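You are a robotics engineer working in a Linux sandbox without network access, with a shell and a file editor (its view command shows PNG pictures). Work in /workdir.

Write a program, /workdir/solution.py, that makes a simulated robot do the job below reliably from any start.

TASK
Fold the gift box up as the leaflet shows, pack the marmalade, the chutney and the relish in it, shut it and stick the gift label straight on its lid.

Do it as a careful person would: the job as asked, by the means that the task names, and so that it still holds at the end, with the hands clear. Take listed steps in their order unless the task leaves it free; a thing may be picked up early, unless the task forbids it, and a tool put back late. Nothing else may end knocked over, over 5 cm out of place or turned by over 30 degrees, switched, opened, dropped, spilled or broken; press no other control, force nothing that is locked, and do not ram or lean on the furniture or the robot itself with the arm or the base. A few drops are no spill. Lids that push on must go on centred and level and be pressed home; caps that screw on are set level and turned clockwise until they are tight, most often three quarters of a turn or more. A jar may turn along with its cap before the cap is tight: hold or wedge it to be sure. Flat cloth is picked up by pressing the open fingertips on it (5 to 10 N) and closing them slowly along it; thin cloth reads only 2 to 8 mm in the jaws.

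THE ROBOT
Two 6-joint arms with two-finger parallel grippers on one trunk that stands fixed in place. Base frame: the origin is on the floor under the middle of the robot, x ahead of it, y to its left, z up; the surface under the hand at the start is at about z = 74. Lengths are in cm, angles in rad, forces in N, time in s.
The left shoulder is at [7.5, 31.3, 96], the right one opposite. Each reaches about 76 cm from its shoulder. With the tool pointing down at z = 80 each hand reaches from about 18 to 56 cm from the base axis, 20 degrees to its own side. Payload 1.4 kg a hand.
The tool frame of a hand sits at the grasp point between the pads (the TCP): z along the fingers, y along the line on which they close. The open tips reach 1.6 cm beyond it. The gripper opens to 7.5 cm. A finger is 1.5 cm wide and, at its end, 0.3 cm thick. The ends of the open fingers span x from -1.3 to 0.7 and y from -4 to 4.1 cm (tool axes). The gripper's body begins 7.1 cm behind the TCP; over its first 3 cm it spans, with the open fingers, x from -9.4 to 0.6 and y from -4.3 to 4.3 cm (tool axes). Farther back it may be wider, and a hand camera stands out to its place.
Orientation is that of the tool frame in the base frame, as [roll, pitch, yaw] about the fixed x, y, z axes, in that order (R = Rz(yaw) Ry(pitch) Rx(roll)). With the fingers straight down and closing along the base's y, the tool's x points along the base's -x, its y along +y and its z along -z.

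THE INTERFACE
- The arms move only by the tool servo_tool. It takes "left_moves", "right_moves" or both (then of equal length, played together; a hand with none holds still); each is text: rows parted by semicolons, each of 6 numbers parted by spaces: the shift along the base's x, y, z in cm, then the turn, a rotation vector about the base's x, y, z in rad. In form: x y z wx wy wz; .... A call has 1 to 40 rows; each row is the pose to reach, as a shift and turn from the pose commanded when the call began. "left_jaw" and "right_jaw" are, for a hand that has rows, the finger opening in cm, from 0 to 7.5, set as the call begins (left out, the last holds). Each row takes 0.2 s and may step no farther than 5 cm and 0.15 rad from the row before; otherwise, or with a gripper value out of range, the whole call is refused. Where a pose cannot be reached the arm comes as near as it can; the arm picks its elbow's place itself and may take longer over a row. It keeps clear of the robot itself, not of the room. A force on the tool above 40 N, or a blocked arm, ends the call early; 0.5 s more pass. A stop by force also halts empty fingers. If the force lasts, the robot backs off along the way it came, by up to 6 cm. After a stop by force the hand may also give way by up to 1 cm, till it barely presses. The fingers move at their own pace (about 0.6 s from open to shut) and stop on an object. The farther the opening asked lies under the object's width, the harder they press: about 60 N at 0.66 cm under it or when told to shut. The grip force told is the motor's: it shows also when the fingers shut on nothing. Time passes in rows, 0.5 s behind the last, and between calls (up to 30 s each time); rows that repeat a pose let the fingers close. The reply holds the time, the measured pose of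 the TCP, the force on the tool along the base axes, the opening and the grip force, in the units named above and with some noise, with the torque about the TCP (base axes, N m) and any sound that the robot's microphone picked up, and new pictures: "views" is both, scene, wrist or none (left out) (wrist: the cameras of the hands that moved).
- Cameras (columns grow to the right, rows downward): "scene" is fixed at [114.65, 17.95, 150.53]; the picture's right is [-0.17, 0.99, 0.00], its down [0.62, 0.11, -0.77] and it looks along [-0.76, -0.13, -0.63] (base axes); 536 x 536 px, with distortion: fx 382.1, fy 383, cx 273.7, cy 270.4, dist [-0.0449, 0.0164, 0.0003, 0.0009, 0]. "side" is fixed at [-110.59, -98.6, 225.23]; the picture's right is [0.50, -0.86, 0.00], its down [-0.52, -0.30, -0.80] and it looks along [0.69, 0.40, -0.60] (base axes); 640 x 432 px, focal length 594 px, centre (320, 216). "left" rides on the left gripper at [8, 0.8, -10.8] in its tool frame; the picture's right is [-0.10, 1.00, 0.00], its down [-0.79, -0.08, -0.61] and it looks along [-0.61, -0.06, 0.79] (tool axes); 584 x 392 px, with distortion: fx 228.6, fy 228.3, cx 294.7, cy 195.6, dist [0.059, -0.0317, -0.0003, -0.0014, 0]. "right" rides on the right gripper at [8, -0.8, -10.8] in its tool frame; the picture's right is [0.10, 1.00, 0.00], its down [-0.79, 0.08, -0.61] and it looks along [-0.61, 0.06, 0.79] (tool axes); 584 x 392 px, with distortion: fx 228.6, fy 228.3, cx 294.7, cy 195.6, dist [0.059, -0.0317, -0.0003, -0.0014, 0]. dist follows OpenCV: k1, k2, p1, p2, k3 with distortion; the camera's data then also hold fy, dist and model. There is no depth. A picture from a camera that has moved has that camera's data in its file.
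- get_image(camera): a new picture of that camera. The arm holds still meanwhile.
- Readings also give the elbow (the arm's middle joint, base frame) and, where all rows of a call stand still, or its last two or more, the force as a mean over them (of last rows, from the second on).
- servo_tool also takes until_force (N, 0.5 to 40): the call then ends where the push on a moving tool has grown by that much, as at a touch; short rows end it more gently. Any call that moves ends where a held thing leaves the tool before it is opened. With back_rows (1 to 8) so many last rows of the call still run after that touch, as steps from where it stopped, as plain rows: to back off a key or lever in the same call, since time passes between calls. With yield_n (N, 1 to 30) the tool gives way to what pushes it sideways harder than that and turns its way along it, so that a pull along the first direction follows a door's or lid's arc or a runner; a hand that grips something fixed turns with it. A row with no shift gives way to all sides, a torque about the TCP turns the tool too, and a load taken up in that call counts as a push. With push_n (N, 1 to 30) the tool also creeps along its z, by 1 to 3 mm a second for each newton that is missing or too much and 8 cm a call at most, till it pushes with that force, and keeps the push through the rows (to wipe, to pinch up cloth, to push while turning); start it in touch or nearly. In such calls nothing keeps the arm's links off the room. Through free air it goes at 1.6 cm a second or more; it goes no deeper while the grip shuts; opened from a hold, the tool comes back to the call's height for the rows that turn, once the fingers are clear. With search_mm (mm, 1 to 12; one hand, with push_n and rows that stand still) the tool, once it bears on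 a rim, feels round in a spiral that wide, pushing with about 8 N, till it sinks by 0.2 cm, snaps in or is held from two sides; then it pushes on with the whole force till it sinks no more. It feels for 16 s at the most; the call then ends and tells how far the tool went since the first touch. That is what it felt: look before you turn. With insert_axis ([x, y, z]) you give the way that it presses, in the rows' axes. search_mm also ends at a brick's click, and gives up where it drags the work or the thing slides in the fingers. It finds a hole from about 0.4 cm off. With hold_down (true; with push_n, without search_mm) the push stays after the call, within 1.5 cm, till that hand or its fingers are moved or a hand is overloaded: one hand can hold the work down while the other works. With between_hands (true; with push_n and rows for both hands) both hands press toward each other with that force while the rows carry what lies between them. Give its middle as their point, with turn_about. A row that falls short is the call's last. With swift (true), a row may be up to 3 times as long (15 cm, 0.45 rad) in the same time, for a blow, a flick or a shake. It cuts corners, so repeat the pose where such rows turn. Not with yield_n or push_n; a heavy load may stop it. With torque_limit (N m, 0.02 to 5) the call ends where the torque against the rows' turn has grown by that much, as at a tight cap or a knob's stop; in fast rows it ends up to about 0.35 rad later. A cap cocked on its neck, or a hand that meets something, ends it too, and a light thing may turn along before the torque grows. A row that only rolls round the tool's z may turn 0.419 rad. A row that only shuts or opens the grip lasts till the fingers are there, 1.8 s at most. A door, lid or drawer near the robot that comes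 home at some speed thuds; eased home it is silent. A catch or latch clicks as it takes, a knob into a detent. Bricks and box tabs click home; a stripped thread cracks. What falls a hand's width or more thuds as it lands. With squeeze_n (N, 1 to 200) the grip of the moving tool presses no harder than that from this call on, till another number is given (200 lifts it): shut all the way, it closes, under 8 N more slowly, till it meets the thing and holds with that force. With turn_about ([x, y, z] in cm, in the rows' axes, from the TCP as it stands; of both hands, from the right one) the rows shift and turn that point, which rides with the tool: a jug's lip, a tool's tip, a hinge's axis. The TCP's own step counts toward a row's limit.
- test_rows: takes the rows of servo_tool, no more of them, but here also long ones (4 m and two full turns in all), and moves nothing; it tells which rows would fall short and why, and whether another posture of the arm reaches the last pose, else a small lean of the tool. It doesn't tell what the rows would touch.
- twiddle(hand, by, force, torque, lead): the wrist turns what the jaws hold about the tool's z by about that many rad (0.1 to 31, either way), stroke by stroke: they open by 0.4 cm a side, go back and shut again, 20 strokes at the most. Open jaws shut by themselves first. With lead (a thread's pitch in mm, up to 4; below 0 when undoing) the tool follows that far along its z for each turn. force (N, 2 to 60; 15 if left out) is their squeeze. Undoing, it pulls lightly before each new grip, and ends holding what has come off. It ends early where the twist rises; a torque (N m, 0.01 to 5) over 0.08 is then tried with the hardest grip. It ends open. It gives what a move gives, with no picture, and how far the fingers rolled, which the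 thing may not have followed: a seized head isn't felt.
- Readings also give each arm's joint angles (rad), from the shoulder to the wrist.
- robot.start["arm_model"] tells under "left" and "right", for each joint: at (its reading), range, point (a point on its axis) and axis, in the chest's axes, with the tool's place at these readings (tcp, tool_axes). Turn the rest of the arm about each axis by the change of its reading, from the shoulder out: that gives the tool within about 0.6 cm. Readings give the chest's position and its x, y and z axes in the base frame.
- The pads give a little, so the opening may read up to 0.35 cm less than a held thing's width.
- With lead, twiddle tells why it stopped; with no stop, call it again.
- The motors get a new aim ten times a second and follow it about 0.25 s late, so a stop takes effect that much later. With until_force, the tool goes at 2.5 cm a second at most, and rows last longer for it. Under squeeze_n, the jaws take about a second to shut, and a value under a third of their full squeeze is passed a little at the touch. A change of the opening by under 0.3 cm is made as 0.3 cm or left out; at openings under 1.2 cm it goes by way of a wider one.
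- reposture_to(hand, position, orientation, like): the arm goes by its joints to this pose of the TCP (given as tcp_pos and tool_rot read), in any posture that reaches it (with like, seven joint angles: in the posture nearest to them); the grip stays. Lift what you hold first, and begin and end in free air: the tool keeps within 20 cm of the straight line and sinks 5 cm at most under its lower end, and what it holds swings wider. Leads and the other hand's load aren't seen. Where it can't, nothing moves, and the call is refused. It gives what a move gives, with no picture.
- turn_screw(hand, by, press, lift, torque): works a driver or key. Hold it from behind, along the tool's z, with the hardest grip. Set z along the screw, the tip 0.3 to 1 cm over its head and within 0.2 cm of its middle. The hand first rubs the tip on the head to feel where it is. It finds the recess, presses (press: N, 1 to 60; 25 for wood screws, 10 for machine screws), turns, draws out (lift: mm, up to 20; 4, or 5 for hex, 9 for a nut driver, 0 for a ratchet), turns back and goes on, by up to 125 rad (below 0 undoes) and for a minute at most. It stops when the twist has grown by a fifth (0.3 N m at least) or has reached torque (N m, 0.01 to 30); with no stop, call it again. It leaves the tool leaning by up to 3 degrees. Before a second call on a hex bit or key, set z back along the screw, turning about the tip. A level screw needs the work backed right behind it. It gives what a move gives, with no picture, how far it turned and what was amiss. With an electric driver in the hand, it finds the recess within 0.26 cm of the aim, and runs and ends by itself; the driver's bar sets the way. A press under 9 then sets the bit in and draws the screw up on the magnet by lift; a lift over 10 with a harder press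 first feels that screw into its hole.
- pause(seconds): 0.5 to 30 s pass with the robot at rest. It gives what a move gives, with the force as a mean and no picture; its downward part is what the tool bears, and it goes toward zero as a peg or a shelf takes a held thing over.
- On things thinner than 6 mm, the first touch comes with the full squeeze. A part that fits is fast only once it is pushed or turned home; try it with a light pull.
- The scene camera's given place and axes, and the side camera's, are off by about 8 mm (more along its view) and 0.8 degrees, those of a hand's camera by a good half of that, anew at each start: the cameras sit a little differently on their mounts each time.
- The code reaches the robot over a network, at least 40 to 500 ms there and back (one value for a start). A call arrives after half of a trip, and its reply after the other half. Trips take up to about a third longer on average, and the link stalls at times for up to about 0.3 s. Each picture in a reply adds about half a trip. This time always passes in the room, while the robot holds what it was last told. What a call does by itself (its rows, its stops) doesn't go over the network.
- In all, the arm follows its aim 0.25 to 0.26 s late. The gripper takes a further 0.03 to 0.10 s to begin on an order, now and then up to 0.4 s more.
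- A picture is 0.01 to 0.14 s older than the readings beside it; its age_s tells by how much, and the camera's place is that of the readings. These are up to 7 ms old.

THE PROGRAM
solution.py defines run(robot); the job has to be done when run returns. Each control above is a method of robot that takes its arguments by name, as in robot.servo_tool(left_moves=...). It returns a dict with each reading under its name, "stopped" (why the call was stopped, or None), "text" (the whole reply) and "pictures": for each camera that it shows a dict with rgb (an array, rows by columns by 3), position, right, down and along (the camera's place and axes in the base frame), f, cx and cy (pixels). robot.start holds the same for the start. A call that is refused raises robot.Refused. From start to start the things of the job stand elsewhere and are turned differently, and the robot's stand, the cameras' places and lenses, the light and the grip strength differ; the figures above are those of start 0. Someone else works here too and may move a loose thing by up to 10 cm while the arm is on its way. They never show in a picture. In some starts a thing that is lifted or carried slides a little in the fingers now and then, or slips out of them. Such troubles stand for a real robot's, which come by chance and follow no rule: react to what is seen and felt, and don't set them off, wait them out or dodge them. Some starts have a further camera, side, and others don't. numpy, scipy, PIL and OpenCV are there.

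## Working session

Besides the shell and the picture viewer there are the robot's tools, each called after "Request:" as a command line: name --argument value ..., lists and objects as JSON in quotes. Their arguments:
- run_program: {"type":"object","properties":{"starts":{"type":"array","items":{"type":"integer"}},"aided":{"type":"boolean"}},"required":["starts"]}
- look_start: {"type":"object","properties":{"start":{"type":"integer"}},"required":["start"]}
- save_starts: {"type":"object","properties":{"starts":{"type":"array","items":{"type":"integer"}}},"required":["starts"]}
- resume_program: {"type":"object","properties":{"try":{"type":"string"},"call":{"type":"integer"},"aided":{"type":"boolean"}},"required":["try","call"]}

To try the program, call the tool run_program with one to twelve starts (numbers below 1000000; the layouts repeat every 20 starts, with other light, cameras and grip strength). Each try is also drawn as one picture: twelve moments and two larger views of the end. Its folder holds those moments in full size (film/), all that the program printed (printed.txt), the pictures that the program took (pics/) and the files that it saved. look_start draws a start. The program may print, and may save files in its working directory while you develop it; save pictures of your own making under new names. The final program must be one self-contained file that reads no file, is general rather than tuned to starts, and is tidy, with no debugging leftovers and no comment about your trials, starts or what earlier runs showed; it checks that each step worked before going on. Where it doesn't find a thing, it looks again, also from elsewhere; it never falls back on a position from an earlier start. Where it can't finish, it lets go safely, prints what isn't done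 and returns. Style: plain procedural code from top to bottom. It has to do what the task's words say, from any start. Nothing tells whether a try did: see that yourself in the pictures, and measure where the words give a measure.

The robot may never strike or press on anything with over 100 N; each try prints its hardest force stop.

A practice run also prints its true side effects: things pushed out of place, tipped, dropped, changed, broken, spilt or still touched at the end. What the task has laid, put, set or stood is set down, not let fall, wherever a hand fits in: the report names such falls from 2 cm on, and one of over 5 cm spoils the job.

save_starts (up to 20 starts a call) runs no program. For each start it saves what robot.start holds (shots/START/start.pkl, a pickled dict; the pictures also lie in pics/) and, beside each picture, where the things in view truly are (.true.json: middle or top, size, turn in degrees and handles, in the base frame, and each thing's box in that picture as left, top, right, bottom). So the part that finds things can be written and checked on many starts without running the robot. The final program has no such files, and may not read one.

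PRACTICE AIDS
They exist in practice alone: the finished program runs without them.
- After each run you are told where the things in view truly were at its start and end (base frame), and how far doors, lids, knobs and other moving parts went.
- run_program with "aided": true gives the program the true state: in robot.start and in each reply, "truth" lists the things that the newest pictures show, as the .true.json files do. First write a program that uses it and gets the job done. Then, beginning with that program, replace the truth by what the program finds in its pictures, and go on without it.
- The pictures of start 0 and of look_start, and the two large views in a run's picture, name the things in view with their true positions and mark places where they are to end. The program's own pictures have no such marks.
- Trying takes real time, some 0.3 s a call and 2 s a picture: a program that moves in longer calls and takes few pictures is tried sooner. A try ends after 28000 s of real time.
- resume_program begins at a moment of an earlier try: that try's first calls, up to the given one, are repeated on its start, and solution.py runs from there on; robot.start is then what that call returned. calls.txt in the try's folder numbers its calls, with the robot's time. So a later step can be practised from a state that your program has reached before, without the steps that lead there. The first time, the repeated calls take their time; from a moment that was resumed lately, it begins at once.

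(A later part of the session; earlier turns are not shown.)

```bash
cd /workdir && cat src/g_fold.py
```

```text
# ---------------------------------------------------------------- ways to fold

def attitudes():
    """Tool axes spread evenly from pointing down to pointing level."""
    k = np.arange(170) + 0.5
    tilt, toward = np.arccos(1 - k / 170), k * np.pi * (3 - 5 ** 0.5)
    return (turn(EZ, toward[:, None]) @ turn(EY, tilt[:, None]) @ turn(EZ, np.arange(0, 360, 15) * DEG - toward[:, None]) @ DOWN).reshape(-1, 3, 3)


ATTITUDES = attitudes()
STEEP = ATTITUDES[ATTITUDES[:, 2, 2] < -0.72][::5]
NAIL = np.array([0, 0, 1.35])
ON_BASE = [(x, y) for x in (-3.5, 0, 3.5) for y in (1, 4.5, 8)]
ON_FLAP = [(x, y) for x in (-4.5, -2, 1, 4) for y in (14.5, 15.7)]


def presses(hand, spots, scenes, force, level=CARD):
    """Poses in which the shut fingers press on spots of level card and are clear of everything in all scenes, and their room."""
    spots, axes = np.repeat([[x, y, level + 0.3] for x, y in spots], len(STEEP), 0), np.tile(STEEP, (len(spots), 1, 1))
    poses = placed(axes, apply(S['box'], spots), NAIL)
    spare = slack_of_reachable(hand, Step(poses, 0, -force * EZ, touch=lying()), alone=True)
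    spots, poses, spare = (part[spare > -0.3] for part in (spots, poses, spare))
    middles, now = body(hand, ik(hand, poses)[0], 0), panel_frames()
    for changes in scenes:
        moved = {name: frame for name, frame in panel_frames(changes).items() if not np.allclose(frame, now[name])}
        if 'box' in changes:
            step = Step(placed(poses[:, :3, :3], apply(changes['box'], spots), NAIL), 0, -force * EZ, TIP, changes, lying())
            spare = np.minimum(spare, slack_of_reachable(hand, step, spare > -0.3, True))
        elif moved:
            spare = np.minimum(spare, card_slack(middles, moved, ()))
    if not (spare > -0.3).any():
        raise Trouble('the %s hand has no room to hold the box' % hand)
    return Step(poses[spare > -0.3], 0, -force * EZ), spare[spare > -0.3]


def best_plans(hand, plans, costs, purpose, alone=True):
    spare = rate(hand, plans, alone)
    costs = tightness(spare).max(0) + tightness(spare).mean(0) + costs + 0.1 * S['retry'] * np.random.default_rng(S['retry']).random(len(plans))
    chosen(hand, plans, spare, costs, purpose)
    if spare.min(0).max() < -0.4:
        raise Trouble('the %s hand has no room to %s' % (hand, purpose))
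    return [(plans[k], costs[k]) for k in np.argsort(costs) if spare[:, k].min() >= -0.4][:12]


def cheapest(choices, *planners):
    """The choice for which the best plans of all planners together cost least."""
    costs = {}
    for choice in choices:
        with suppress(Trouble):
            costs[choice] = sum(planner(choice)[1] for planner in planners)
    return min(costs, key=costs.get, default=choices[0])


def hold_for(hand, rated, spots, force=18, level=CARD):
    """Picks the plan for a hand and the place of the other hand that go together best, holds the box down there and takes the hand to its start."""
    holder, scenes = other(hand), [step.folds for step in rated[0][0] if step.folds]
    if min(box_room(S['box'][None], changes) for changes in scenes) < min(0.3, box_room(S['box'][None]) - 0.1):
        raise Trouble('the card has no room to be folded')
    holds, spare = presses(holder, [(x, y * SIDE[holder]) for x, y in spots], scenes[::-1], force, level)
    balls = bodies(holder, holds)
    stays = (np.abs(holds.pose - S[holder]['goal'].pose) < [0.05, 0.05, 0.05, 0.5]).all((1, 2)) & S[holder]['holding']
    room = np.array([np.min([arms_slack(balls, bodies(hand, step)) for step in steps[::-2]], 0) for steps, _ in rated])
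    spin = np.array([np.max([abs(np.cross(apply(step.pose, step.point) - apply(holds.pose, TIP), step.force)[:, 2]) for step in steps], 0) for steps, _ in rated])
    costs = 0.03 * spin + 0.04 * np.linalg.norm(apply(holds.pose, TIP) - S['box'][:3, 3], axis=1) + tightness(spare) + 3 * tightness(room / 5) + 0.7 * holds.pose[:, 2, 2] - stays + 99 * (room < 0) + [[cost] for _, cost in rated]
    plan, hold = np.unravel_index(costs.argmin(), costs.shape)
    say('hold', holder, min(spare[hold], room[plan, hold]), Step(holds.pose[hold]), rated[plan][0][1])
    if room[plan, hold] < 0:
        raise Trouble('the hands have no room side by side')
    T, steps = holds.pose[hold], rated[plan][0]
    goals = {one: way for one, way, idle in [(holder, [Step(shift(2 * EZ) @ T)], stays[hold]), (hand, steps, S[hand]['laden'] or S[hand]['goal'] is steps[0])] if not idle}
    if goals:
        approach(goals)
    if holder in goals:
        move({holder: [Step(T), Step(T, force=holds.force)]}, pace=0.7, rest=0)
        S[holder]['holding'] = True
    return steps


def slide_box(target, force=7):
    """Slides the blank over the table under the fingertips of both hands."""
    start = S['box']
    scenes = [{'box': between(start, target, t)} for t in np.linspace(0.24, 1.2, 5)]  # the card creeps back under the fingers
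    ways = {}
    for hand, s in SIDE.items():
        spots = [(x, s * y) for x in (-3.5, 0, 3.5) for y in ((7, 12, 15) if S['folds'][hand + ' outer'] < 5 else (6.5,))] + [(9, s * 12), (18, s * 12)] * bool(S['folds']['back'] + S['folds']['lid'] < 6)
        holds, spare = presses(hand, spots, scenes, force, LABEL_SEAT[2] if shut() else CARD)
        inmost = (s * apply(inv(start), bodies(hand, holds)[1])[..., 1] - RADII)[:, :-len(FOREARM)].min(1)
        T = holds.pose[np.argmin(tightness(spare) + tightness(inmost / 4) + 0.7 * holds.pose[:, 2, 2])]
        places = [apply(box @ inv(start) @ T, NAIL) for box in [start] + [scene['box'] for scene in scenes]]
        rub = [(0.38 + 0.15 * shut()) * force * (b - a) / (np.linalg.norm(b - a) + 0.05) for a, b in zip(places, places[1:])]
        ways[hand] = [Step(T), Step(T, force=-force * EZ)] + [Step(placed(T[:3, :3], p, NAIL), force=f - force * EZ) for p, f in zip(places, rub[:1] + rub)]
    approach({hand: [Step(shift(2 * EZ) @ way[0].pose)] for hand, way in ways.items()})
    move(ways, pace=0.6)
    move({hand: [S[hand]['goal']._replace(force=S[hand]['goal'].force + lag(hand) * [1.3, 1.3, 0])] for hand in SIDE})
    for hand in SIDE: probe(hand, "slide")
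    note_box(target)
    move({hand: [Step(way[-1].pose), Step(shift(2.5 * EZ) @ way[-1].pose)] for hand, way in ways.items()}, rest=0)


def across(frame, tilt, lean, flip):
    """Tool axes that close across a crease: tilted in the sense of the fold, and leaning along the crease."""
    return frame[:3, :3] @ folded(tilt) @ turn(EX, lean * DEG) @ turn(EZ, flip * np.pi / 2) @ DOWN


def pad_end(lean, flip, half):
    """The lowest point of a pad; half is its distance from the jaws' middle toward the panel's free edge."""
    return np.array([0.6 * np.sign(lean * flip), -flip * half, 1.6])


def pinch_up(hand, name, places):
    """Starts a fold in a panel that lies on the table: one fingertip stands before the edge, the other behind the crease; they close, and the hand tips over."""
    frame, rest, length = crease(name), S['folds'][name] * DEG, panel_length(name)
    span = length * np.cos(rest)
    jaw, tilt = min(7.5, span + 1.2), 37 - S['folds'][name] * ('inner' in name)
    touch, gap = lying(0.8), (jaw - span) / 2 + (0, 0, 0.3, -0.15)[S['retry'] % 4]

    def plan(place, lean, flip):
        heel, toe = pad_end(lean, flip, -jaw / 2), pad_end(lean, flip, jaw / 2)

        def step(point, out, height, tilt, down=0):
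            return Step(placed(across(frame, tilt, lean, flip), apply(frame, [out, place, height - CARD / 2]), point), jaw, -down * EZ, point, None, touch)
        return [step(toe, span + gap + 0.2, 2 + length * np.sin(rest), -4), step(toe, span + gap, 1, -4), step(toe, span + gap, 0, -4), step(toe, span + gap, 0, -4, 5),
                *(step(heel, span + gap - jaw, *part) for part in [(CARD, -2.5, 15), (0.4, tilt / 2, 18), (0.4, tilt, 15), (1, tilt), (4.4, tilt / 2)])]
    choices = [(place, lean, flip) for place in places for lean in range(-30, 31, 6) for flip in (1, -1)]
    steps = best_plans(hand, [plan(*choice) for choice in choices], [0.0007 * lean ** 2 for _, lean, _ in choices], 'pinch the ' + name)[0][0]
    approach({hand: steps})
    miss = ZERO
    for _ in range(4):
        move({hand: [step._replace(pose=shift(miss) @ step.pose) for step in steps[1:4]]}, pace=0.4, rest=0)
        log('toe', -frame[:3, :3].T @ (lag(hand) - miss))
        if abs((lag(hand) - miss) @ frame[:3, 0]) < 0.22:
            break
        miss = miss + 0.8 * (lag(hand) - miss) * [1, 1, 0]
    toe, heel = steps[3].point, steps[4].point
    stand = placed(steps[4].pose[:3, :3], [*apply(where(hand), toe)[:2], TABLE], toe)
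    move({hand: [Step(stand, jaw, -20 * EZ, (2 * heel + toe) / 3)]}, pace=0.3)
    set_jaw(hand, span - 0.6, 1, squeeze_n=12)
    heel = heel * [1, opening(hand) / jaw, 1]
    foot = np.minimum(apply(where(hand), heel), [np.inf, np.inf, TABLE + 0.4])
    move({hand: [step._replace(pose=placed(step.pose[:3, :3], foot, heel), jaw=span - 0.6, point=heel) for step in steps[5:7]]}, rest=0)
    log('gaps %.2f %.2f foot %.2f' % (2 * abs(heel[1]), opening(hand), apply(inv(frame), foot)[0]))
    set_jaw(hand, 7.5, squeeze_n=200)
    move({hand: [step._replace(jaw=7.5) for step in steps[7:]]}, pace=1.5, spin=0.08, rest=0)
    note_fold(name, S['folds'][name] + tilt)


def scoop(name, stance, jaw, tilt, angle, push=1, out=0, up=0):
    """The step in which the outer finger of the open hand bears on a panel's edge or, once the panel leans away, on its back."""
    place, lean, flip = stance
    frame, length = crease(name), panel_length(name)
    depth = np.interp(angle, [55, 85, 120], [np.clip((length * np.sin(S['folds'][name] * DEG) - 0.35) / np.cos(tilt * DEG), 0.3, 1.8), 2.4, 1.8])
    tip = folded(angle) @ [length, place, -CARD / 2] - depth * folded(max(angle, 90 + tilt)) @ EX + out * EX + up * folded(tilt) @ EZ
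    force = push * frame[:3, :3] @ folded(angle) @ [-np.interp(angle - tilt, [30, 70], [3, 0]), 0, resistance(name, angle) / np.hypot(*tip[::2])]
    point = pad_end(lean, flip, jaw / 2)
    return Step(placed(across(frame, tilt, lean, flip), apply(frame, tip), point), jaw, force, point, {name: angle}, lying() + (name,))


def scoop_to(name, stance, jaw, first, last, end):
    rest = S['folds'][name]
    return ([scoop(name, stance, jaw, first, rest, 0, out, up) for out, up in [(1, 2.5), (1, 0), (0.1, 0)]]
            + [scoop(name, stance, jaw, np.interp(angle, [60, 90], [first, last]), angle) for angle in np.linspace(rest, end, int((end - rest) / 14) + 2)])


def stances(places, most=33):
    return [(place, lean, flip) for place in places for lean in np.linspace(-most, most, 7) for flip in (1, -1)]


def sweep_over(hand, name, places, end):
    """Folds a panel whose edge is off the table far over, and lets it come back gently."""
    rest = rest_after(name, end)

    def plan(stance, first, last):
        back = [scoop(name, stance, 3.5, last, rest + part * (end - rest), part) for part in (0.75, 0.5, 0.25)]
        return scoop_to(name, stance, 3.5, first, last, end) + back + [scoop(name, stance, 3.5, last, rest, 0, 1, up) for up in (0, 5)]
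    choices = [(stance, first, last) for stance in stances(places) for first, last in [(-8, 0), (-15, -15), (-22, -10), (-30, -15)]]
    steps = hold_for(hand, best_plans(hand, [plan(*choice) for choice in choices], [0.006 * abs(stance[1]) + 0.05 * first for stance, first, _ in choices], 'fold the ' + name), ON_BASE)
    low = [step for step in steps[1:-5] if step.folds[name] < max(65, S['folds'][name] + 1)]
    move({hand: low}, pace=0.4)
    follow(hand, steps[1 + len(low):-5] + steps[-6:-5], pace=0.5); show(hand)
    move({hand: steps[-5:]}, rest=0)
    note_fold(name, end)


def take_up(hand, name, places, course, spots=None):
    """Raises a panel whose edge is off the table till the fingers can grip it, and carries it through a list of folds."""
    upright = panel_frames({name: 90})[name]

    def plan(stance, first):
        grip = scoop(name, stance, 4.5, 0, 90, 0, 2.1)

        def carried(folds, jaw=0, back=0):
            T = panel_frames(folds)[name] @ inv(upright) @ grip.pose @ shift([0, 0, -back])
            return Step(T, jaw, carrying_force(folds, name, T[:3, 3]) * (jaw == 0), ZERO, folds, grip.touch)
        return (scoop_to(name, stance, 4.5, first, 0, 90) + [scoop(name, stance, 1.5, 0, 90)] + [carried(folds) for folds in [{name: 90}] + course]
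                + [carried(course[-1], 3.5), carried(course[-1], 3.5, 3.5)])
    choices = [(stance, first) for stance in stances(places) for first in (-22, -15, -8, -1)]
    rated = best_plans(hand, [plan(*choice) for choice in choices], [0.004 * abs(stance[1]) + 0.04 * first for stance, first in choices], 'raise the ' + name)
    split = -len(course) - 2
    steps = hold_for(hand, [(steps[:split] if spots else steps, cost) for steps, cost in rated], ON_BASE)
    steps = next(whole for whole, _ in rated if whole[0] is steps[0])
    move({hand: steps[1:split - 4]}, pace=0.4, rest=0)
    follow(hand, steps[split - 4:split - 1] + steps[split - 2:split - 1], pace=0.4)
    move({hand: [steps[split - 1]]}, pace=0.4, rest=0)
    set_jaw(hand, 0, 1); probe(hand, 'grip')
    S[hand]['laden'] = True
    if spots:
        hold_for(hand, [(steps[split - 1:], 0)], spots)
    move({hand: steps[split:-2]}); show(hand)
    S[hand]['laden'] = False
    set_jaw(hand, 3.5, 1)
    S['folds'].update(course[-1])
    move({hand: steps[-2:]}, rest=0)


def carrying_force(folds, held, point):
    """The push at a point of the held panel that keeps the first of the folds against its crease, with a little pull away from the crease."""
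    name = next(iter(folds))
    frame, torque = crease(name, folds), resistance(name, folds[name])
    if name != held:
        point, torque = crease(held, folds)[:3, 3], torque - resistance(held, folds[held], 90)
    arm = apply(inv(frame), point) * [1, 0, 1]
    return frame[:3, :3] @ (np.cross(-EY, arm) * torque / (arm @ arm) + unit(arm))


def attitude_chain(spares):
    """The cheapest smooth chain of attitudes through stations; each of spares gives the room at its station for the attitudes wanted."""
    turns = np.zeros((len(ATTITUDES), 1))
    chains, costs, least = np.zeros((1, 0), int), np.zeros(1), np.full(1, 9.0)
    for spare_at in spares:
        spare = spare_at(turns.min(1) < 0.5)
        total = costs + np.where(turns < 0.5, 2 * turns ** 2, 1e9)
        kept = np.argsort(total.min(1) + tightness(spare))[:np.clip((spare > -1).sum(), 1, 300)]
        before = total.argmin(1)[kept]
        chains, costs, least = np.c_[chains[before], kept], total[kept, before] + tightness(spare[kept]), np.minimum(least[before], spare[kept])
        turns = np.arccos(np.clip((ATTITUDES.reshape(-1, 9) @ ATTITUDES[kept].reshape(-1, 9).T - 1) / 2, -1, 1))
    best = np.argmin(costs + len(spares) * tightness(least))
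    return least[best], ATTITUDES[chains[best]]


def push_plan(hand, name, end, course, alone=True):
    """The start, the way there and the way back for a fingertip that folds an upright panel. For each angle, course gives the point of the flat blank on whose back it bears, and the other folds that yield meanwhile."""
    rest, back = S['folds'][name], rest_after(name, end)
    angles, sense = np.linspace(rest, end, int(abs(end - rest) / 18) + 2), np.sign(end - rest)

    def step(finger, R, angle, torque=0, gap=0):
        point, folds = course(angle)
        touched = min(PANELS, key=lambda panel: outside(PANELS[panel].corners, np.array(point)))
        T, radius = panel_frames({name: angle, **folds})[touched], (point - PANELS[name].hinge[:2]) @ PANELS[name].out[:2]
        reach = 0.3 + np.abs(T[:3, 2] @ R)[..., :2] @ [0.3, 0.15 * (finger == 0)]
        nail = NAIL + 2.65 * finger * EY
        at = apply(T, [*point, CARD / 2]) - np.multiply.outer(reach + gap + CARD / 2, sense * T[:3, 2])
        return Step(placed(R, np.maximum(at, [-np.inf, -np.inf, TABLE + 1.4]), nail), 5 * abs(finger), torque / radius * T[:3, 2], nail, {name: angle, **folds}, () if gap else (touched,))

    def room(finger, angle, gap, wanted):
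        spare = slack_of_reachable(hand, step(finger, ATTITUDES, angle, gap=gap), wanted, alone)
        spare, bearing, folds = np.minimum(spare, 4 * spare), step(finger, ATTITUDES, angle), course(angle)[1]
        for sway in [{fold: folds[fold] + off} for fold in folds for off in (-7, 7)] or [{}]:
            spare = np.minimum(spare, slack_of_reachable(hand, bearing._replace(folds={name: angle, **sway}), spare > -0.25, alone))
        return spare
    plans = []
    for finger in (0, 1, -1):
        plans.append(attitude_chain([partial(room, finger, angle, np.interp(angle, [50, 110], [1.5, 0.8])) for angle in angles]) + (finger,))
        if plans[-1][0] > 0.1:
            break
    spare, chain, finger = max(plans, key=lambda plan: plan[0])
    steps = [step(finger, R, angle, resistance(name, angle)) for R, angle in zip(chain, angles)]
    say('push %d' % finger, hand, spare, steps[0], steps[len(steps) // 2], steps[-1])
    if spare < -0.4:
        raise Trouble('the %s hand has no room to fold the %s' % (hand, name))
    way = [(R, angle) for R, angle in zip(chain, angles) if sense * (angle - back) > -18][::-1]
    return (step(finger, chain[0], rest, gap=1.5), steps,
            [step(finger, R, angle, sense * max(sense * resistance(name, angle, end), 0)) for R, angle in way] + [step(finger, *way[-1], gap=0.8)])


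def push_over(hand, name, end, course):
    start, forth, back = push_plan(hand, name, end, course)
    hold_for(hand, [([start] + forth, 0)], ON_BASE + [(0, 13)])
    move({hand: forth}, pace=0.6, rest=2); show(hand)
    move({hand: back}, spin=0.06, rest=0)
    note_fold(name, end)


def fold_ear(hand, name):
    """The finger bears low and far out, for a new crease is stiffer than the wall's; the wall first rises under the push and then sags."""
    wall = PANELS[name].parent
    rest, now, most = S['folds'][name], S['folds'][wall], min(S['most'][wall], 77)
    risen = np.interp(rest, [0, 20, 40], [0.7 * most + 0.3 * now + 9, now + 6, now])

    def course(angle):
        lean = np.interp((angle - rest) / (157 - rest), [0, 0.15, 0.5, 1], [now, risen, risen - 3, min(now, most - 15)])
        return (PANELS[wall].hinge[0] + PANELS[wall].out[0] * np.interp(angle, [0, 60], [2.25, 2.5]), np.interp(angle, [60, 110], [13.5, 13]) * SIDE[hand]), {wall: lean}
    if locked(other(hand)):
        carry_box(other(hand), S['box'])
        push_held(hand, name, 157, [course(90)[0]])
    else:
        push_over(hand, name, 157, course)


def push_back_wall(hand):
    push_over(hand, 'back', 146, lambda _: ((11, 6 * SIDE[hand]), {}))


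def raise_side(hand):
    """Slips a finger under the front edge of a side's inner wall and swings the whole side up, without bending it any further."""
    outer, inner, s = hand + ' outer', hand + ' inner', SIDE[hand]
    jaw, end = 5.5, 86

    def plan(tilt, yaw):
        R = S['box'][:3, :3] @ turn(EZ, -s * yaw * DEG) @ turn(EY, -tilt * DEG) @ turn(EZ, s * np.pi / 2) @ DOWN

        def step(angle, bend=0, ahead=0.6, up=0):
            folds = {outer: angle, inner: S['folds'][inner] + bend}
            edge = apply(panel_frames(folds)[inner], [-5.15, s * np.interp(angle, [0, 60], [22, 21]), 0])
            point = np.array([0.6, -np.sign(R[2, 1]) * jaw / 2, 1.6 - np.interp(angle, [20, 60], [under / -R[2, 2], 2.4])])
            return Step(placed(R, edge + S['box'][:3, :3] @ [ahead, 0, up], point), jaw, ZERO, point, folds, (inner,))
        return ([step(start, 0, -2, 3), step(start, 0, -2), step(start)] + [step(angle, 16) for angle in np.linspace(start + 5, end, 7)]
                + [step(angle, 8) for angle in (70, 55)] + [step(38), step(36, 0, -3)])
    start, under = S['folds'][outer], np.clip(apply(panel_frames()[inner], [0, s * 22, 0])[2] - TABLE - 0.6 - 0.15 * (S['retry'] % 2), 0.25, 1.5)
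    choices = [(tilt, yaw) for tilt in (42, 47, 52) for yaw in range(-24, 25, 8)]
    rated = best_plans(hand, [plan(*choice) for choice in choices], [0.01 * abs(yaw) - 0.02 * tilt for tilt, yaw in choices], 'raise its side')
    steps = hold_for(hand, rated, ON_BASE)
    for k in range(1, 10, 2):
        move({hand: steps[k:k + 2]}, pace=0.5)
    show(hand)
    move({hand: steps[11:]}, pace=0.5)
    note_fold(outer, end - 8)


def pull_side_up(hand):
    """Raises a side by a grip on its inner wall, when that has become too limp to lift it."""
    take_up(hand, hand + ' inner', (-1, 0, 1), [{hand + ' outer': a, hand + ' inner': b} for a, b in [(20, 70), (50, 45), (80, 20), (94, 10), (70, 25), (50, 35)]])


def wall_grip(name, stance, angle, jaw, out=0, down=0):
    """The step in which the fingers reach over a wall from its top."""
    place, lean, flip = stance
    frame, double = crease(name), name.endswith('outer')
    tip = apply(frame, folded(angle) @ [3.3 + out, place, 0.33 * double])
    return Step(placed(across(frame, angle - 90, lean, flip), tip, TIP), jaw, -down * EZ, TIP, {name: angle}, tuple(panel for panel in PANELS if panel.split()[0] == name.split()[0] and 'wing' not in panel))


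def carry_box(hand, target):
    """Takes the box by the finished wall on the hand's side, slides it to a pose and keeps hold of it there."""
    start = S['box']

    def plan(stance):
        steps = [wall_grip(hand + ' outer', stance, 90, *part) for part in [(4, 5), (4, 0), (0, 0, 1.5)]]
        return steps + [steps[-1]._replace(pose=box @ inv(start) @ steps[-1].pose, folds={'box': box}) for box in (between(start, target, t) for t in (0.33, 0.67, 1))]
    choices = stances((-2, 0, 2), 42)
    steps = best_plans(hand, [plan(stance) for stance in choices], [0.005 * abs(stance[1]) for stance in choices], 'take the box')[0][0]
    approach({hand: steps})
    move({hand: steps[1:2]})
    set_jaw(hand, 0, 1, squeeze_n=30)
    S[hand]['clicked'] = not S['robot'] or 0.4 < opening(hand) < 1.6; probe(hand, 'wall')
    check(S[hand]['clicked'], 'no finished wall is in the hand')
    move({hand: steps[2:] + [steps[-1]._replace(force=-7 * EZ)]})
    note_box(target)


def ear_hold(hand):
    """Steps that lay a finger's back edge across the back ear of the hand's side and draw the back wall upright by it, till the other finger bears on the front ear."""
    ears, s = (hand + ' back ear', hand + ' front ear'), SIDE[hand]

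    def plan(lean, swing):
        R = across(crease('front'), 0, s * lean, -s) @ turn(unit([1, 0, -1]), s * swing * DEG)
        jaw = 2.8 * np.cos(swing * DEG) - 1
        edge = np.array([-1.8, -s * (jaw / 2 + 0.3), 0.25])

        def step(part, down=0, ahead=0, inward=0, height=0):
            folds = {name: S['folds'][name] + part * (end - S['folds'][name]) for name, end in [('back', 92), (ears[0], 90)]}
            at = apply(panel_frames(folds)[ears[0]], [10.9, 13.6 * s, CARD / 2])
            return Step(placed(R, at + height * EZ, edge), jaw, S['box'][:3, :3] @ [-ahead, -s * inward, -down], edge, {**folds, 'front': 90, 'lid': min(S['folds']['lid'], -1)}, ears)
        return [step(0, height=2.5), step(0), step(0, 7)] + [step(part, 7, 1.5) for part in (0.2, 0.4, 0.6, 0.8, 1)] + [step(1, 8, 4.5), step(1, 17, 1, 1.5)]
    choices = [(lean, swing) for lean in range(18, 43, 6) for swing in (0, 10, 20, 30)]
    return best_plans(hand, [plan(*choice) for choice in choices], [0.01 * (swing - lean) for lean, swing in choices], 'hold the walls up')[0][0]


def hold_walls_up(hand):
    """Sets the front and back walls upright and keeps them so with one hand."""
    helper, drawing = other(hand), ear_hold(hand)
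    rest = S['folds']['front']
    plans = [[wall_grip('front', stance, *part) for part in [(rest, 4.5, 5), (rest, 4.5), (91, 0), (91, 3), (91, 3, 5)]] for stance in stances((3 * SIDE[hand], 4.5 * SIDE[hand]))]
    room = np.array([min(arms_slack(bodies(helper, steps[k]), bodies(hand, drawing[-1])) for k in (2, 4)) for steps in plans])
    steps = best_plans(helper, plans, 3 * tightness(room / 3), 'take the front wall')[0][0]
    approach({helper: steps})
    move({helper: steps[1:2]})
    set_jaw(helper, 0, 1, squeeze_n=30)
    move({helper: steps[2:3]})
    S['folds']['front'] = 90
    travel({hand: drawing})
    move({hand: drawing[1:3]}, pace=0.4); probe(hand, 'landed')
    move({hand: drawing[3:]}, pace=0.4); probe(hand, 'drawn')
    S['folds'].update({'back': 90, hand + ' back ear': 90})
    set_jaw(helper, 3, 1, squeeze_n=200)
    move({helper: steps[4:]}, rest=0)


def roll_over(hand):
    """Takes the half-raised side between the open fingers from outside, pushes it upright and turns its inner wall down. Then the hand grips both walls and leans inward, which shears the inner one down till its tabs click."""
    outer, top, inner = (hand + part for part in (' outer', ' top', ' inner'))
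    frame, touch = crease(outer), (outer, top, inner, hand + ' front ear', hand + ' back ear')
    bent, firm = np.interp(roll(hand), [35, 90], [0, 1]), locked(other(hand))
    clear = apply(inv(frame) @ panel_frames()[inner], [0, 20.2 * SIDE[hand], -1.6]) + [3.1 + 2.5 * bent, 0, -3.1 - bent]

    def plan(first, last, lean, flip):
        def step(out, height, tilt, jaw, wall=90, rolled=180, push=0, down=0):
            point, place = np.array([0, -flip * max(jaw, 0.95) / 2, 1.6]), np.interp(rolled, [110, 140], [first, last])
            folds = {outer: wall, top: rolled / 2, inner: rolled / 2} if wall else None
            return Step(placed(across(frame, tilt, lean, flip), apply(frame, [out, place, height]), point), jaw, -push * frame[:3, 0] - down * EZ, point, folds, touch if wall else ())
        return [step(*clear[::2], -45, 4.4, 0, 0), step(5.5, 4.6 - bent, -45, 4.4, 70, 25, 1), step(2.8, 5 - bent, -45, 4.4, 82, 25, 1.5), step(0.9, 5.1 - bent / 2, -42, 4.4, 90, 50, 3, 2),
                step(0.5, 5 - bent / 2, -25, 4.4, 90, 85, 2.5, 2), step(0.4, 4.6 - bent / 2, -10, 4.4, 90, 110, 2, 3), step(0.4, 3.5, -4, 4.4, 90, 140, 1.5, 4), step(0.14, 3.7, 0, 0, down=2),
                step(0.35, 5.5, 0, 1.4), step(0.14, 5.5, 0, 0)] + [step(0.14, 5.2, tilt, 0, down=9) for tilt in (18, 25 + 7 * firm)] + [step(0.6, 5.5, 4, 2), step(1.2, 6, 0, 4), step(1.2, 9, 0, 4)]
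    choices = [(first, last, lean, flip) for first, last in [(0, 0), (0, 1.5), (0, -1.5), (1, -1), (-1, 1)] for lean in range(-42, 43, 6) for flip in (1, -1)]
    steps = best_plans(hand, [plan(*choice) for choice in choices], [0.004 * abs(lean) + 0.03 * abs(first - last) for first, last, lean, _ in choices], 'roll its side over', firm)[0][0]
    S[hand]['clicked'] = False
    travel({hand: steps})
    move({hand: steps[1:7]}, pace=0.4); show(hand)
    check(lag(hand)[2] > -2.2, 'the fingers are caught on top of the wall')
    move({hand: steps[7:8]}, rest=3); probe(hand)
    if firm:
        park(other(hand))
    for stroke in range(7):
        last = S[hand]['clicked']
        for step in steps[8:12]:
            move({hand: [step._replace(force=step.force * (1 + 0.5 * min(stroke, 3) * firm))]}, rest=1 + 2 * (step.jaw != S[hand]['goal'].jaw)); probe(hand)
        if last:
            break
    show(hand)
    play(hand, steps[12:], spin=0.05, rest=0)
    S[hand]['clicked'] |= S['folds'][outer] > 80 or not S['robot']
    S['folds'].update(steps[-1].folds)


def raise_back(hand):
    """Takes the lid's flap, and by it swings the lid and the back wall as far over as there is room."""
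    course = [dict(back=a, tuck=b) for a, b in [(20, 70), (50, 45), (80, 20), (110, -10), (142, -48), (153, -60), (130, -35), (105, -15), (85, 0)]]
    course = [folds for folds in course if S['folds']['back'] < folds['back'] < 150 or folds['back'] > 150 and box_room(S['box'][None], folds) > 0.3]
    take_up(hand, 'tuck', SIDE[hand] * np.array([0, 3, 5.5]), course, ON_FLAP)
    S['folds'].update(back=68, lid=8, tuck=-16)


def push_held(hand, name, end, points, act=play):
    """Bends a panel while the other hand has hold of the box, at the first of the points where there is room."""
    try:
        start, forth, back = push_plan(hand, name, end, lambda _: (points[0], {}), False)
    except Trouble:
        if not points[1:]:
            raise
        return push_held(hand, name, end, points[1:], act)
    travel({hand: [start]})
    follow(hand, forth + forth[-1:], act, pace=0.6); show(hand)
    act(hand, back, spin=0.06, rest=0)
    note_fold(name, end)


def close_side(hand):
    """Rolls a half-raised side over the ears, while the other hand keeps the walls upright and the box in its place."""
    holder = other(hand)
    if locked(holder):
        carry_box(holder, S['box'])
    else:
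        hold_walls_up(holder)
    if S['folds']['lid'] > -8:
        push_held(hand, 'lid', -50, [(21.5, place * SIDE[holder]) for place in (6, 3, 0)])
    survey([hand])
    check(min(S['folds']['front'], S['folds']['back']) > 80, 'the walls are not upright')
    roll_over(hand)
```

```bash
cd /workdir && cat src/k_job.py src/f_things.py src/h_pack.py
```

```text
# ---------------------------------------------------------------- finding room for each job

# What a hand does, with which further arguments, and where the box (x, y, degrees) stands well for the left hand to do it, and what that hand had best be able to do there next.
Job = namedtuple('Job', 'do hand args home then', defaults=(park,))
PLACES = np.mgrid[24:51:2, -24:25:3, -48:49:8].reshape(3, -1).T


def either(do, home, *args):
    return [Job(do, hand, args, home) for hand in SIDE]


def rehearse(caution, *actions):
    """Tells whether there is room for some actions, by going through them in thought."""
    real = dict(S)
    S.update(deepcopy({key: real[key] for key in ('left', 'right', 'folds', 'blocks', 'tries')}), robot=None, caution=caution)
    try:
        for action in actions:
            action()
        return True
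    except Trouble as trouble:
        real['why'] = str(trouble)  # dbg
        return False
    finally:
        S.clear()
        S.update(real)


def recall(job):
    """A job that has failed several times is not tried again with the same hand and the box in the same place."""
    places = [box for key, box in S['tries'] if key == job[:3]]
    S['retry'] = len(places)
    if sum(np.less(apart(box, S['box']), (3, 0.15)).all() for box in places) >= S['patience']:
        raise Trouble('a step fails again and again')


def actions(job):
    return partial(recall, job), partial(job.do, job.hand, *job.args), survey, partial(job.then, job.hand)


def box_room(poses, changes=None):
    """How far the card is from the things about it, for a stack of poses of the box."""
    rims = [apply(frame, np.c_[corners, 0 * corners[:, 0]]) for name, frame in panel_frames({**(changes or {}), 'box': np.eye(4)}).items() for corners in [edge_samples(PANELS[name].corners, 2.5, 0, 0)[0]]]
    points = apply(poses, np.concatenate(rims))
    return np.min([block_distance(block, points).min(-1) for name, block in [*S['blocks'].items(), (None, TRUNK[0])] if name not in JARS or not packed(name)], 0)


def relocate(hand, target):
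    if locked(hand) and S['folds']['lid'] < 20:
        carry_box(hand, target)
    else:
        slide_box(target)


def find_place(jobs, room, caution, count):
    """A way to move the box to where one of the jobs can be done; so many of the places with that much room are gone through."""
    here = np.array([*S['box'][:2, 3], heading(S['box']) / DEG])
    places, least = PLACES, min(room / 1.5, box_room(S['box'][None])[0] - 0.2)
    for part in (1, 0.5, 0.25, 0.75, 0.1):
        x, y, yaw = (here + part * (places - here)).T
        places = places[box_room(pose(turn(EZ, yaw * DEG), np.c_[x, y, 0 * x + TABLE])) > (room if part == 1 else least)]

    def distance(place):
        return np.linalg.norm((places - place) * [1.2, 0.5, 0.25], axis=1)
    hands = sorted(SIDE, key=locked, reverse=True)[:max(1, sum(map(locked, SIDE)))]
    costs = np.array([distance(np.multiply(job.home, [1, SIDE[job.hand], SIDE[job.hand]])) + 0.4 * distance(here) for job in jobs])
    for n in range(min(count, costs.size)):
        row, column = np.unravel_index(costs.argmin(), costs.shape)
        job, target = jobs[row], on_table(*places[column] * [1, 1, DEG])
        costs[row] += 20 * np.exp(-distance(places[column]) / 2)
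        if rehearse(caution, partial(note_box, target), survey, *actions(job)):
            for hand in hands:
                if rehearse(0, partial(relocate, hand, target)):
                    note('move %s c%.1f n%d' % (places[column], caution, n))
                    return partial(relocate, hand, target)


def next_action(ranks):
    """One of the jobs, or else a move of the box to where one can be done; a later rank of jobs is a last resort."""
    for jobs in filter(None, ranks):
        for job in jobs:
            if rehearse(0, *actions(job)):
                note('%s %s %s' % (job.do.__name__, job.hand[0], short(job.args[0]) if job.args else ''))
                recall(job)
                return job[:3], actions(job)[1]
        log('no room:', S['why'])
        if action := find_place(jobs, 1.5, 0.8, 20) or find_place(jobs, 1.2, 0.1, 50) or find_place(jobs, 0.5, 0, 100):
            return jobs[0][:2], action


def work(ranks):
    """Takes one step toward getting a job done, and looks at the outcome. If no step is to be found, it looks again and will try what has failed before."""
    if found := next_action(ranks):
        key, action = found
        S['tries'].append((key, S['box']))
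        check(sum(key == tried for tried, _ in S['tries']) < 14, 'a step has failed again and again')
        try:
            action()
        except Trouble as trouble:
            note('TROUBLE %s' % trouble)
            for hand in SIDE:
                S[hand]['laden'] = False
    else:
        S['patience'] += 3
        if S['patience'] > 13 or not S['robot']:
            raise Trouble('there is no room on the table to go on')
    survey()


# ---------------------------------------------------------------- the job

def tried(do):
    return sum(key[0] == do and len(key) > 2 for key, _ in S['tries'])


def wall_jobs():
    folds, jobs = S['folds'], []
    if folds['front'] < (16 if tried(sweep_over) else 9):
        jobs += either(pinch_up, (41, 2, 5), 'front', (-6, -3, 3, 6))
    elif S['most']['front'] < 62:
        jobs += either(sweep_over, (42, 0, -5), 'front', (-6, -3, 3, 6), 148)
    if folds['back'] < 15 and folds['tuck'] < (16 if tried(raise_back) else 10):
        jobs += either(pinch_up, (33, 0, 30), 'tuck', (-5.5, -3, 0, 3, 5.5))
    elif folds['back'] < 15:
        jobs += either(raise_back, (33, 0, 30))
    elif S['most']['back'] < 52:
        jobs += either(push_back_wall, (38, 0, 15)) + either(raise_back, (33, 0, 30))
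    return jobs


def ear_jobs():
    """On walls that are held upright, an ear that stands out would keep its side from being raised."""
    ears = [(hand, hand + ear) for hand in SIDE if not locked(hand) and S['folds'][hand + ' outer'] <= 24 for ear in (' front ear', ' back ear')]
    return [Job(fold_ear, hand, (name,), (40, 0, 0)) for hand, name in ears if S['most'][name] < 72 or S['folds'][name] < 62 + 14 * locked(other(hand))]


def side_jobs():
    """A side is raised only if there is a place where it can be closed, for it is in the way of closing the other one."""
    sides = [hand for hand in SIDE if not locked(hand)]
    closing = {hand: Job(close_side, hand, (), (39, -6, 4) if len(sides) == 2 else (42, -4, -3)) for hand in sides}
    raising = [Job(raise_side if roll(hand) < 42 else pull_side_up, hand, (), (41, -8, -3)) for hand in sides if S['folds'][hand + ' outer'] <= 24]
    yield [closing[hand] for hand in sides if S['folds'][hand + ' outer'] > 24]
    yield [job._replace(then=close_side) for job in raising]
    yield [job for job in raising if rehearse(0, partial(note_fold, job.hand + ' outer', 78), partial(work, [[closing[job.hand]]]))]


def fold_box():
    while jobs := [Job(pinch_up, hand, (hand + ' inner', (-1, 0, 1)), (34, 0, 0)) for hand in SIDE if roll(hand) < 9 and S['folds']['back'] + S['folds']['front'] < 20]:
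        work([jobs])
    while not all(map(locked, SIDE)):
        if jobs := wall_jobs() or ear_jobs():
            work([jobs])
        else:
            work(side_jobs())


def pack_jars():
    """A jar that can't be gripped as the box asks for is first stood beside the box."""
    for name, spot in zip(JARS, [(1.7, -4.7), (-0.7, 0), (1.7, 4.7)]):
        while not packed(name):
            work([either(move_jar, (38, 3, 0), name, spot), [Job(move_jar, hand, (name, (-2, 17 * s)), (42, -6, 0)) for hand, s in SIDE.items()]])
            if S['robot']:
                seen, fit = find_jar(S['views'][:2], name, S['blocks'][name].pose[:2, 3], 3); log('seat', name, fit, inbox(seen[:3, 3]), inbox(TRUTH[name]['centre']) if name in TRUTH else '')
                if fit > 0.5:
                    note_jar(name, seen[:2, 3])


def shut_box():
    while not shut():
        folds = S['folds']
        if folds['lid'] > 62 and folds['tuck'] > 85:
            work([either(press_lid, (38, 0, 0))])
        elif folds['tuck'] < max(48 - 6 * tried(crease_flaps), 30) or min(folds['left wing'], folds['right wing']) < 90:
            work([either(crease_flaps, (38, 0, 0))])
        else:
            work([either(shut_lid, (40, 0, 0))])


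def label_box():
    while (label := label_on_lid()) is None:
        work([[job] for job in either(move_label, (42, 0, -18))][::1 if S['blocks']['feeder'].pose[1, 3] > 0 else -1])
    shut_box()
    check(abs(heading(label)) < 8 * DEG, 'the label lies askew')


def run(robot):
    stages = [(find_things, 'finding the things'), (fold_box, 'folding the box'), (pack_jars, 'packing the jars'), (shut_box, 'shutting the box'), (label_box, 'sticking the label on straight')]
    begin(robot)
    try:
        while stages:
            stages[0][0]()
            del stages[0]
    except (Trouble, robot.Refused) as trouble:
        print('Not done: %s (%s).' % (', '.join(name for _, name in stages), trouble))
    for hand in SIDE:
        with suppress(Trouble, robot.Refused):
            park(hand)


# ---------------------------------------------------------------- the things round the box

JARS = ('marmalade', 'chutney', 'relish')
JAR_RADIUS, JAR_HEIGHT, JAR_TOP = 2.2, 4.2, 78.8
TRAY = rectangle(-13, 13, 5.5)
LABEL, LABEL_LEVEL = rectangle(-4.25, 4.25, 3), 81.5  # its frame lies in its middle, with x toward the top of its lettering


def find_leaflet(views):
    shapes = [(rectangle(-2.5, 2, 27), -1), (rectangle(0, 2, 21), 1)]
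    return match(views, 'leaflet', shapes, TABLE, S['box'][:2, 3] + [38, 0], 28, np.arange(-45, 46, 2) * DEG)


def find_tray(views):
    shapes = [(rectangle(-16, 16, 8.5), -1), (TRAY, 1), (rectangle(-10, 10, 2), 0)]
    return match(views, 'tray', shapes, TABLE + 0.8, (45, 0), 70, np.arange(0, 180, 3) * DEG)


def find_feeder(views):
    shapes = [(rectangle(-1, 9.5, 5.8), -0.6), (LABEL, 1)]
    return match(views, 'feeder', shapes, LABEL_LEVEL, (45, 0), 75, np.arange(0, 360, 6) * DEG)


def find_jar(views, name, around, spread):
    """The lid must have the jar's colour, and what lies round the jar must not."""
    foot = np.r_[around, JAR_TOP - JAR_HEIGHT]
    leans = [(view.pose[:2, 3] - around) * JAR_HEIGHT / (view.pose[2, 3] - foot[2]) for view in views]
    shapes = [(disc(3.4), -1), (hull(np.r_[disc(JAR_RADIUS), disc(2, np.mean(leans, 0))]), 0), (disc(JAR_RADIUS), 1)]
    return match(views, name, shapes, JAR_TOP, around, spread, [0], 0.1)


def find_label(views, near):
    shapes = [(LABEL + 0.6 * np.sign(LABEL), -1), (LABEL, 1), (LABEL - 0.9 * np.sign(LABEL), 0)]
    return match(views, 'label', shapes, near[2, 3], near[:2, 3], 2, heading(near) + np.arange(-18, 18.1, 0.75) * DEG, 0.05)


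def jar_block(place):
    return Block(shift(place), [-2, -2, -JAR_HEIGHT], [2, 2, 0])


def in_box(point):
    return outside(PANELS['base'].corners, apply(inv(S['box']), point)) < -1


def packed(name):
    return in_box(S['blocks'][name].pose[:3, 3])


def jar_top(place):
    """A jar stands on the tray, on the box's floor or on the table."""
    floors = [level for T, corners, level in [(S['blocks']['tray'].pose, TRAY, 0.6), (S['box'], PANELS['base'].corners, CARD)] if outside(corners, apply(inv(T), [*place, TABLE])) < 0]
    return np.array([*place, TABLE + JAR_HEIGHT + max(floors, default=0)])


def note_jar(name, place):
    S['blocks'][name] = jar_block(jar_top(place))


def note_tray(tray):
    S['blocks']['tray'] = Block(tray, [-13.5, -6, -1], [13.5, 6, 0.5])


def note_label(label):
    S['blocks']['feeder'] = Block(label, [-1.2, -6, -7.5], [9.8, 6, -0.4])


def seek_jar(hand, name):
    """Looks from above for a jar, from farther off too if need be, and for the tray and the other jars."""
    top, views = S['blocks'][name].pose[:3, 3], []
    for away, spread in [([-2, 0, 23], 13), ([-8, 8 * SIDE[hand], 34], 25), ([2, -10 * SIDE[hand], 34], 35)]:
        views.append(look_at(hand, top, away))
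        tray, fit = find_tray(views); log('tray', fit, (tray - S['blocks']['tray'].pose)[:2, 3])
        if fit > 0.5:
            note_tray(tray)
        found = {jar: find_jar(views, jar, S['blocks'][jar].pose[:2, 3], spread) for jar in JARS if not packed(jar)}
        log('jars', *[(jar[0], seen[:2, 3] - TRUTH[jar]['centre'][:2] if jar in TRUTH else '', round(fit, 2)) for jar, (seen, fit) in found.items()])
        for jar, (seen, fit) in found.items():
            if fit > 0.5:
                note_jar(jar, seen[:2, 3])
        if found[name][1] > 0.5:
            return
    raise Trouble('the %s is not to be found' % name)


def find_things():
    """Finds the blank and what stands round it, with further looks over the table as long as something is in doubt."""
    views = calibrate_arms() + calibrate_cameras()
    for aside in (0, 35, 20):
        if aside:
            views += [look_at(hand, S['box'][:3, 3] + [12, s * aside, 0], [-10, 0, 36]) for hand, s in SIDE.items()]
        (leaflet, tray, label), fits = zip(find_leaflet(views), find_tray(views), find_feeder(views)); log('things', np.array(fits))
        if np.greater(fits, [0.45, 0.36, 0.55]).all():
            break
    check(fits[1] > 0.25 and fits[2] > 0.4, 'the jars or the label are not to be found')
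    S.update(seen=card_state(), blocks={'leaflet': Block(leaflet @ pose(turn(EY, 26 * DEG), ZERO), [-0.5, -22, 0], [16, 22, 32])})
    note_tray(tray)
    note_label(label)
    for name in JARS:
        note_jar(name, find_jar(views, name, tray[:2, 3], 12)[0][:2, 3])
    seek_jar('left' if tray[1, 3] > 0 else 'right', JARS[1])
    feet = [(S['box'], OUTLINE), (leaflet, rectangle(0, 10, 21)), (tray, TRAY), (label, rectangle(-1, 9.5, 5.8))]
    S['table'] = hull(np.concatenate([corners @ T[:2, :2].T + T[:2, 3] for T, corners in feet]))


# ---------------------------------------------------------------- packing

IN_JAR = np.array([-0.2, 0, 0.5])


def jar_plan(hand, name, lean, spot=None):
    """Steps that reach down over a jar where it stands, or else on a spot, and their cost."""
    block = S['blocks'].pop(name)
    top = jar_top(apply(S['box'], [*spot, 0])[:2]) if spot else block.pose[:3, 3]
    wide, rise = (5.2 + 0.5 * (spot is None), 7) if in_box(top) else (7.5, 4)
    plans = [[Step(placed(R, top + height * EZ, IN_JAR), wide) for height in (rise, 0.5, -1.3)] for R in turn(EZ, np.arange(0, 360, 10) * DEG) @ turn(EY, -lean * DEG) @ DOWN]
    rolls = ik(hand, np.array([where(hand)] + [steps[0].pose for steps in plans]))[0][:, 5]
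    try:
        if spot and not in_box(top) and min(-outside(S['table'], top), *(block_distance(thing, top - JAR_HEIGHT * EZ) for thing in S['blocks'].values())) < 4:
            raise Trouble('there is no room for a jar beside the box')
        return best_plans(hand, plans, 0.004 * lean + 0.02 * abs(rolls[1:] - rolls[0]), 'move a jar')[0]
    finally:
        S['blocks'][name] = block


def holds_jar(hand):
    return abs(opening(hand) - 2 * JAR_RADIUS + 0.2) < 0.4


def set_jar_down(hand, steps):
    move({hand: [step._replace(jaw=0) for step in steps[1:]] + [Step(steps[-1].pose, 0, -2.5 * EZ)]}, pace=0.7); probe(hand, 'put')
    S[hand]['laden'] = False
    check(holds_jar(hand), 'the jar has slipped from the hand')
    move({hand: [Step(steps[-1].pose)]}, rest=0)
    set_jaw(hand, steps[-1].jaw, 1)
    move({hand: steps[1::-1]}, rest=0)


def move_jar(hand, name, spot):
    """Takes a jar and stands it on a spot, given in the box's frame; if it can't get there, it is put back. The hand leans alike at both ends of the way."""
    if S['robot']:
        seek_jar(hand, name)
    OFF.append(1)  # dbg
    lean = cheapest((0, 12, 24, 32, 38, 45), partial(jar_plan, hand, name), partial(jar_plan, hand, name, spot=spot))
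    OFF.pop()  # dbg
    take = jar_plan(hand, name, lean)[0]
    travel({hand: take})
    S['blocks'][name] = jar_block(ZERO)
    try:
        move({hand: take[1:]})
        set_jaw(hand, 0, 1, squeeze_n=200); probe(hand, 'jar')
        check(holds_jar(hand), 'the %s is not in the hand' % name)
        S[hand]['laden'] = True
        move({hand: [Step(shift(6 * EZ) @ take[-1].pose)]}, rest=0)
        for _ in range(3):
            put = jar_plan(hand, name, lean, spot)[0]
            carry(hand, put, ZERO)
            if box_unmoved([hand]):
                break
            survey([other(hand)])
        set_jar_down(hand, put)
    finally:
        if S[hand]['laden'] and holds_jar(hand):
            carry(hand, take, ZERO)
            set_jar_down(hand, take)
        note_jar(name, apply(where(hand), IN_JAR)[:2])
```

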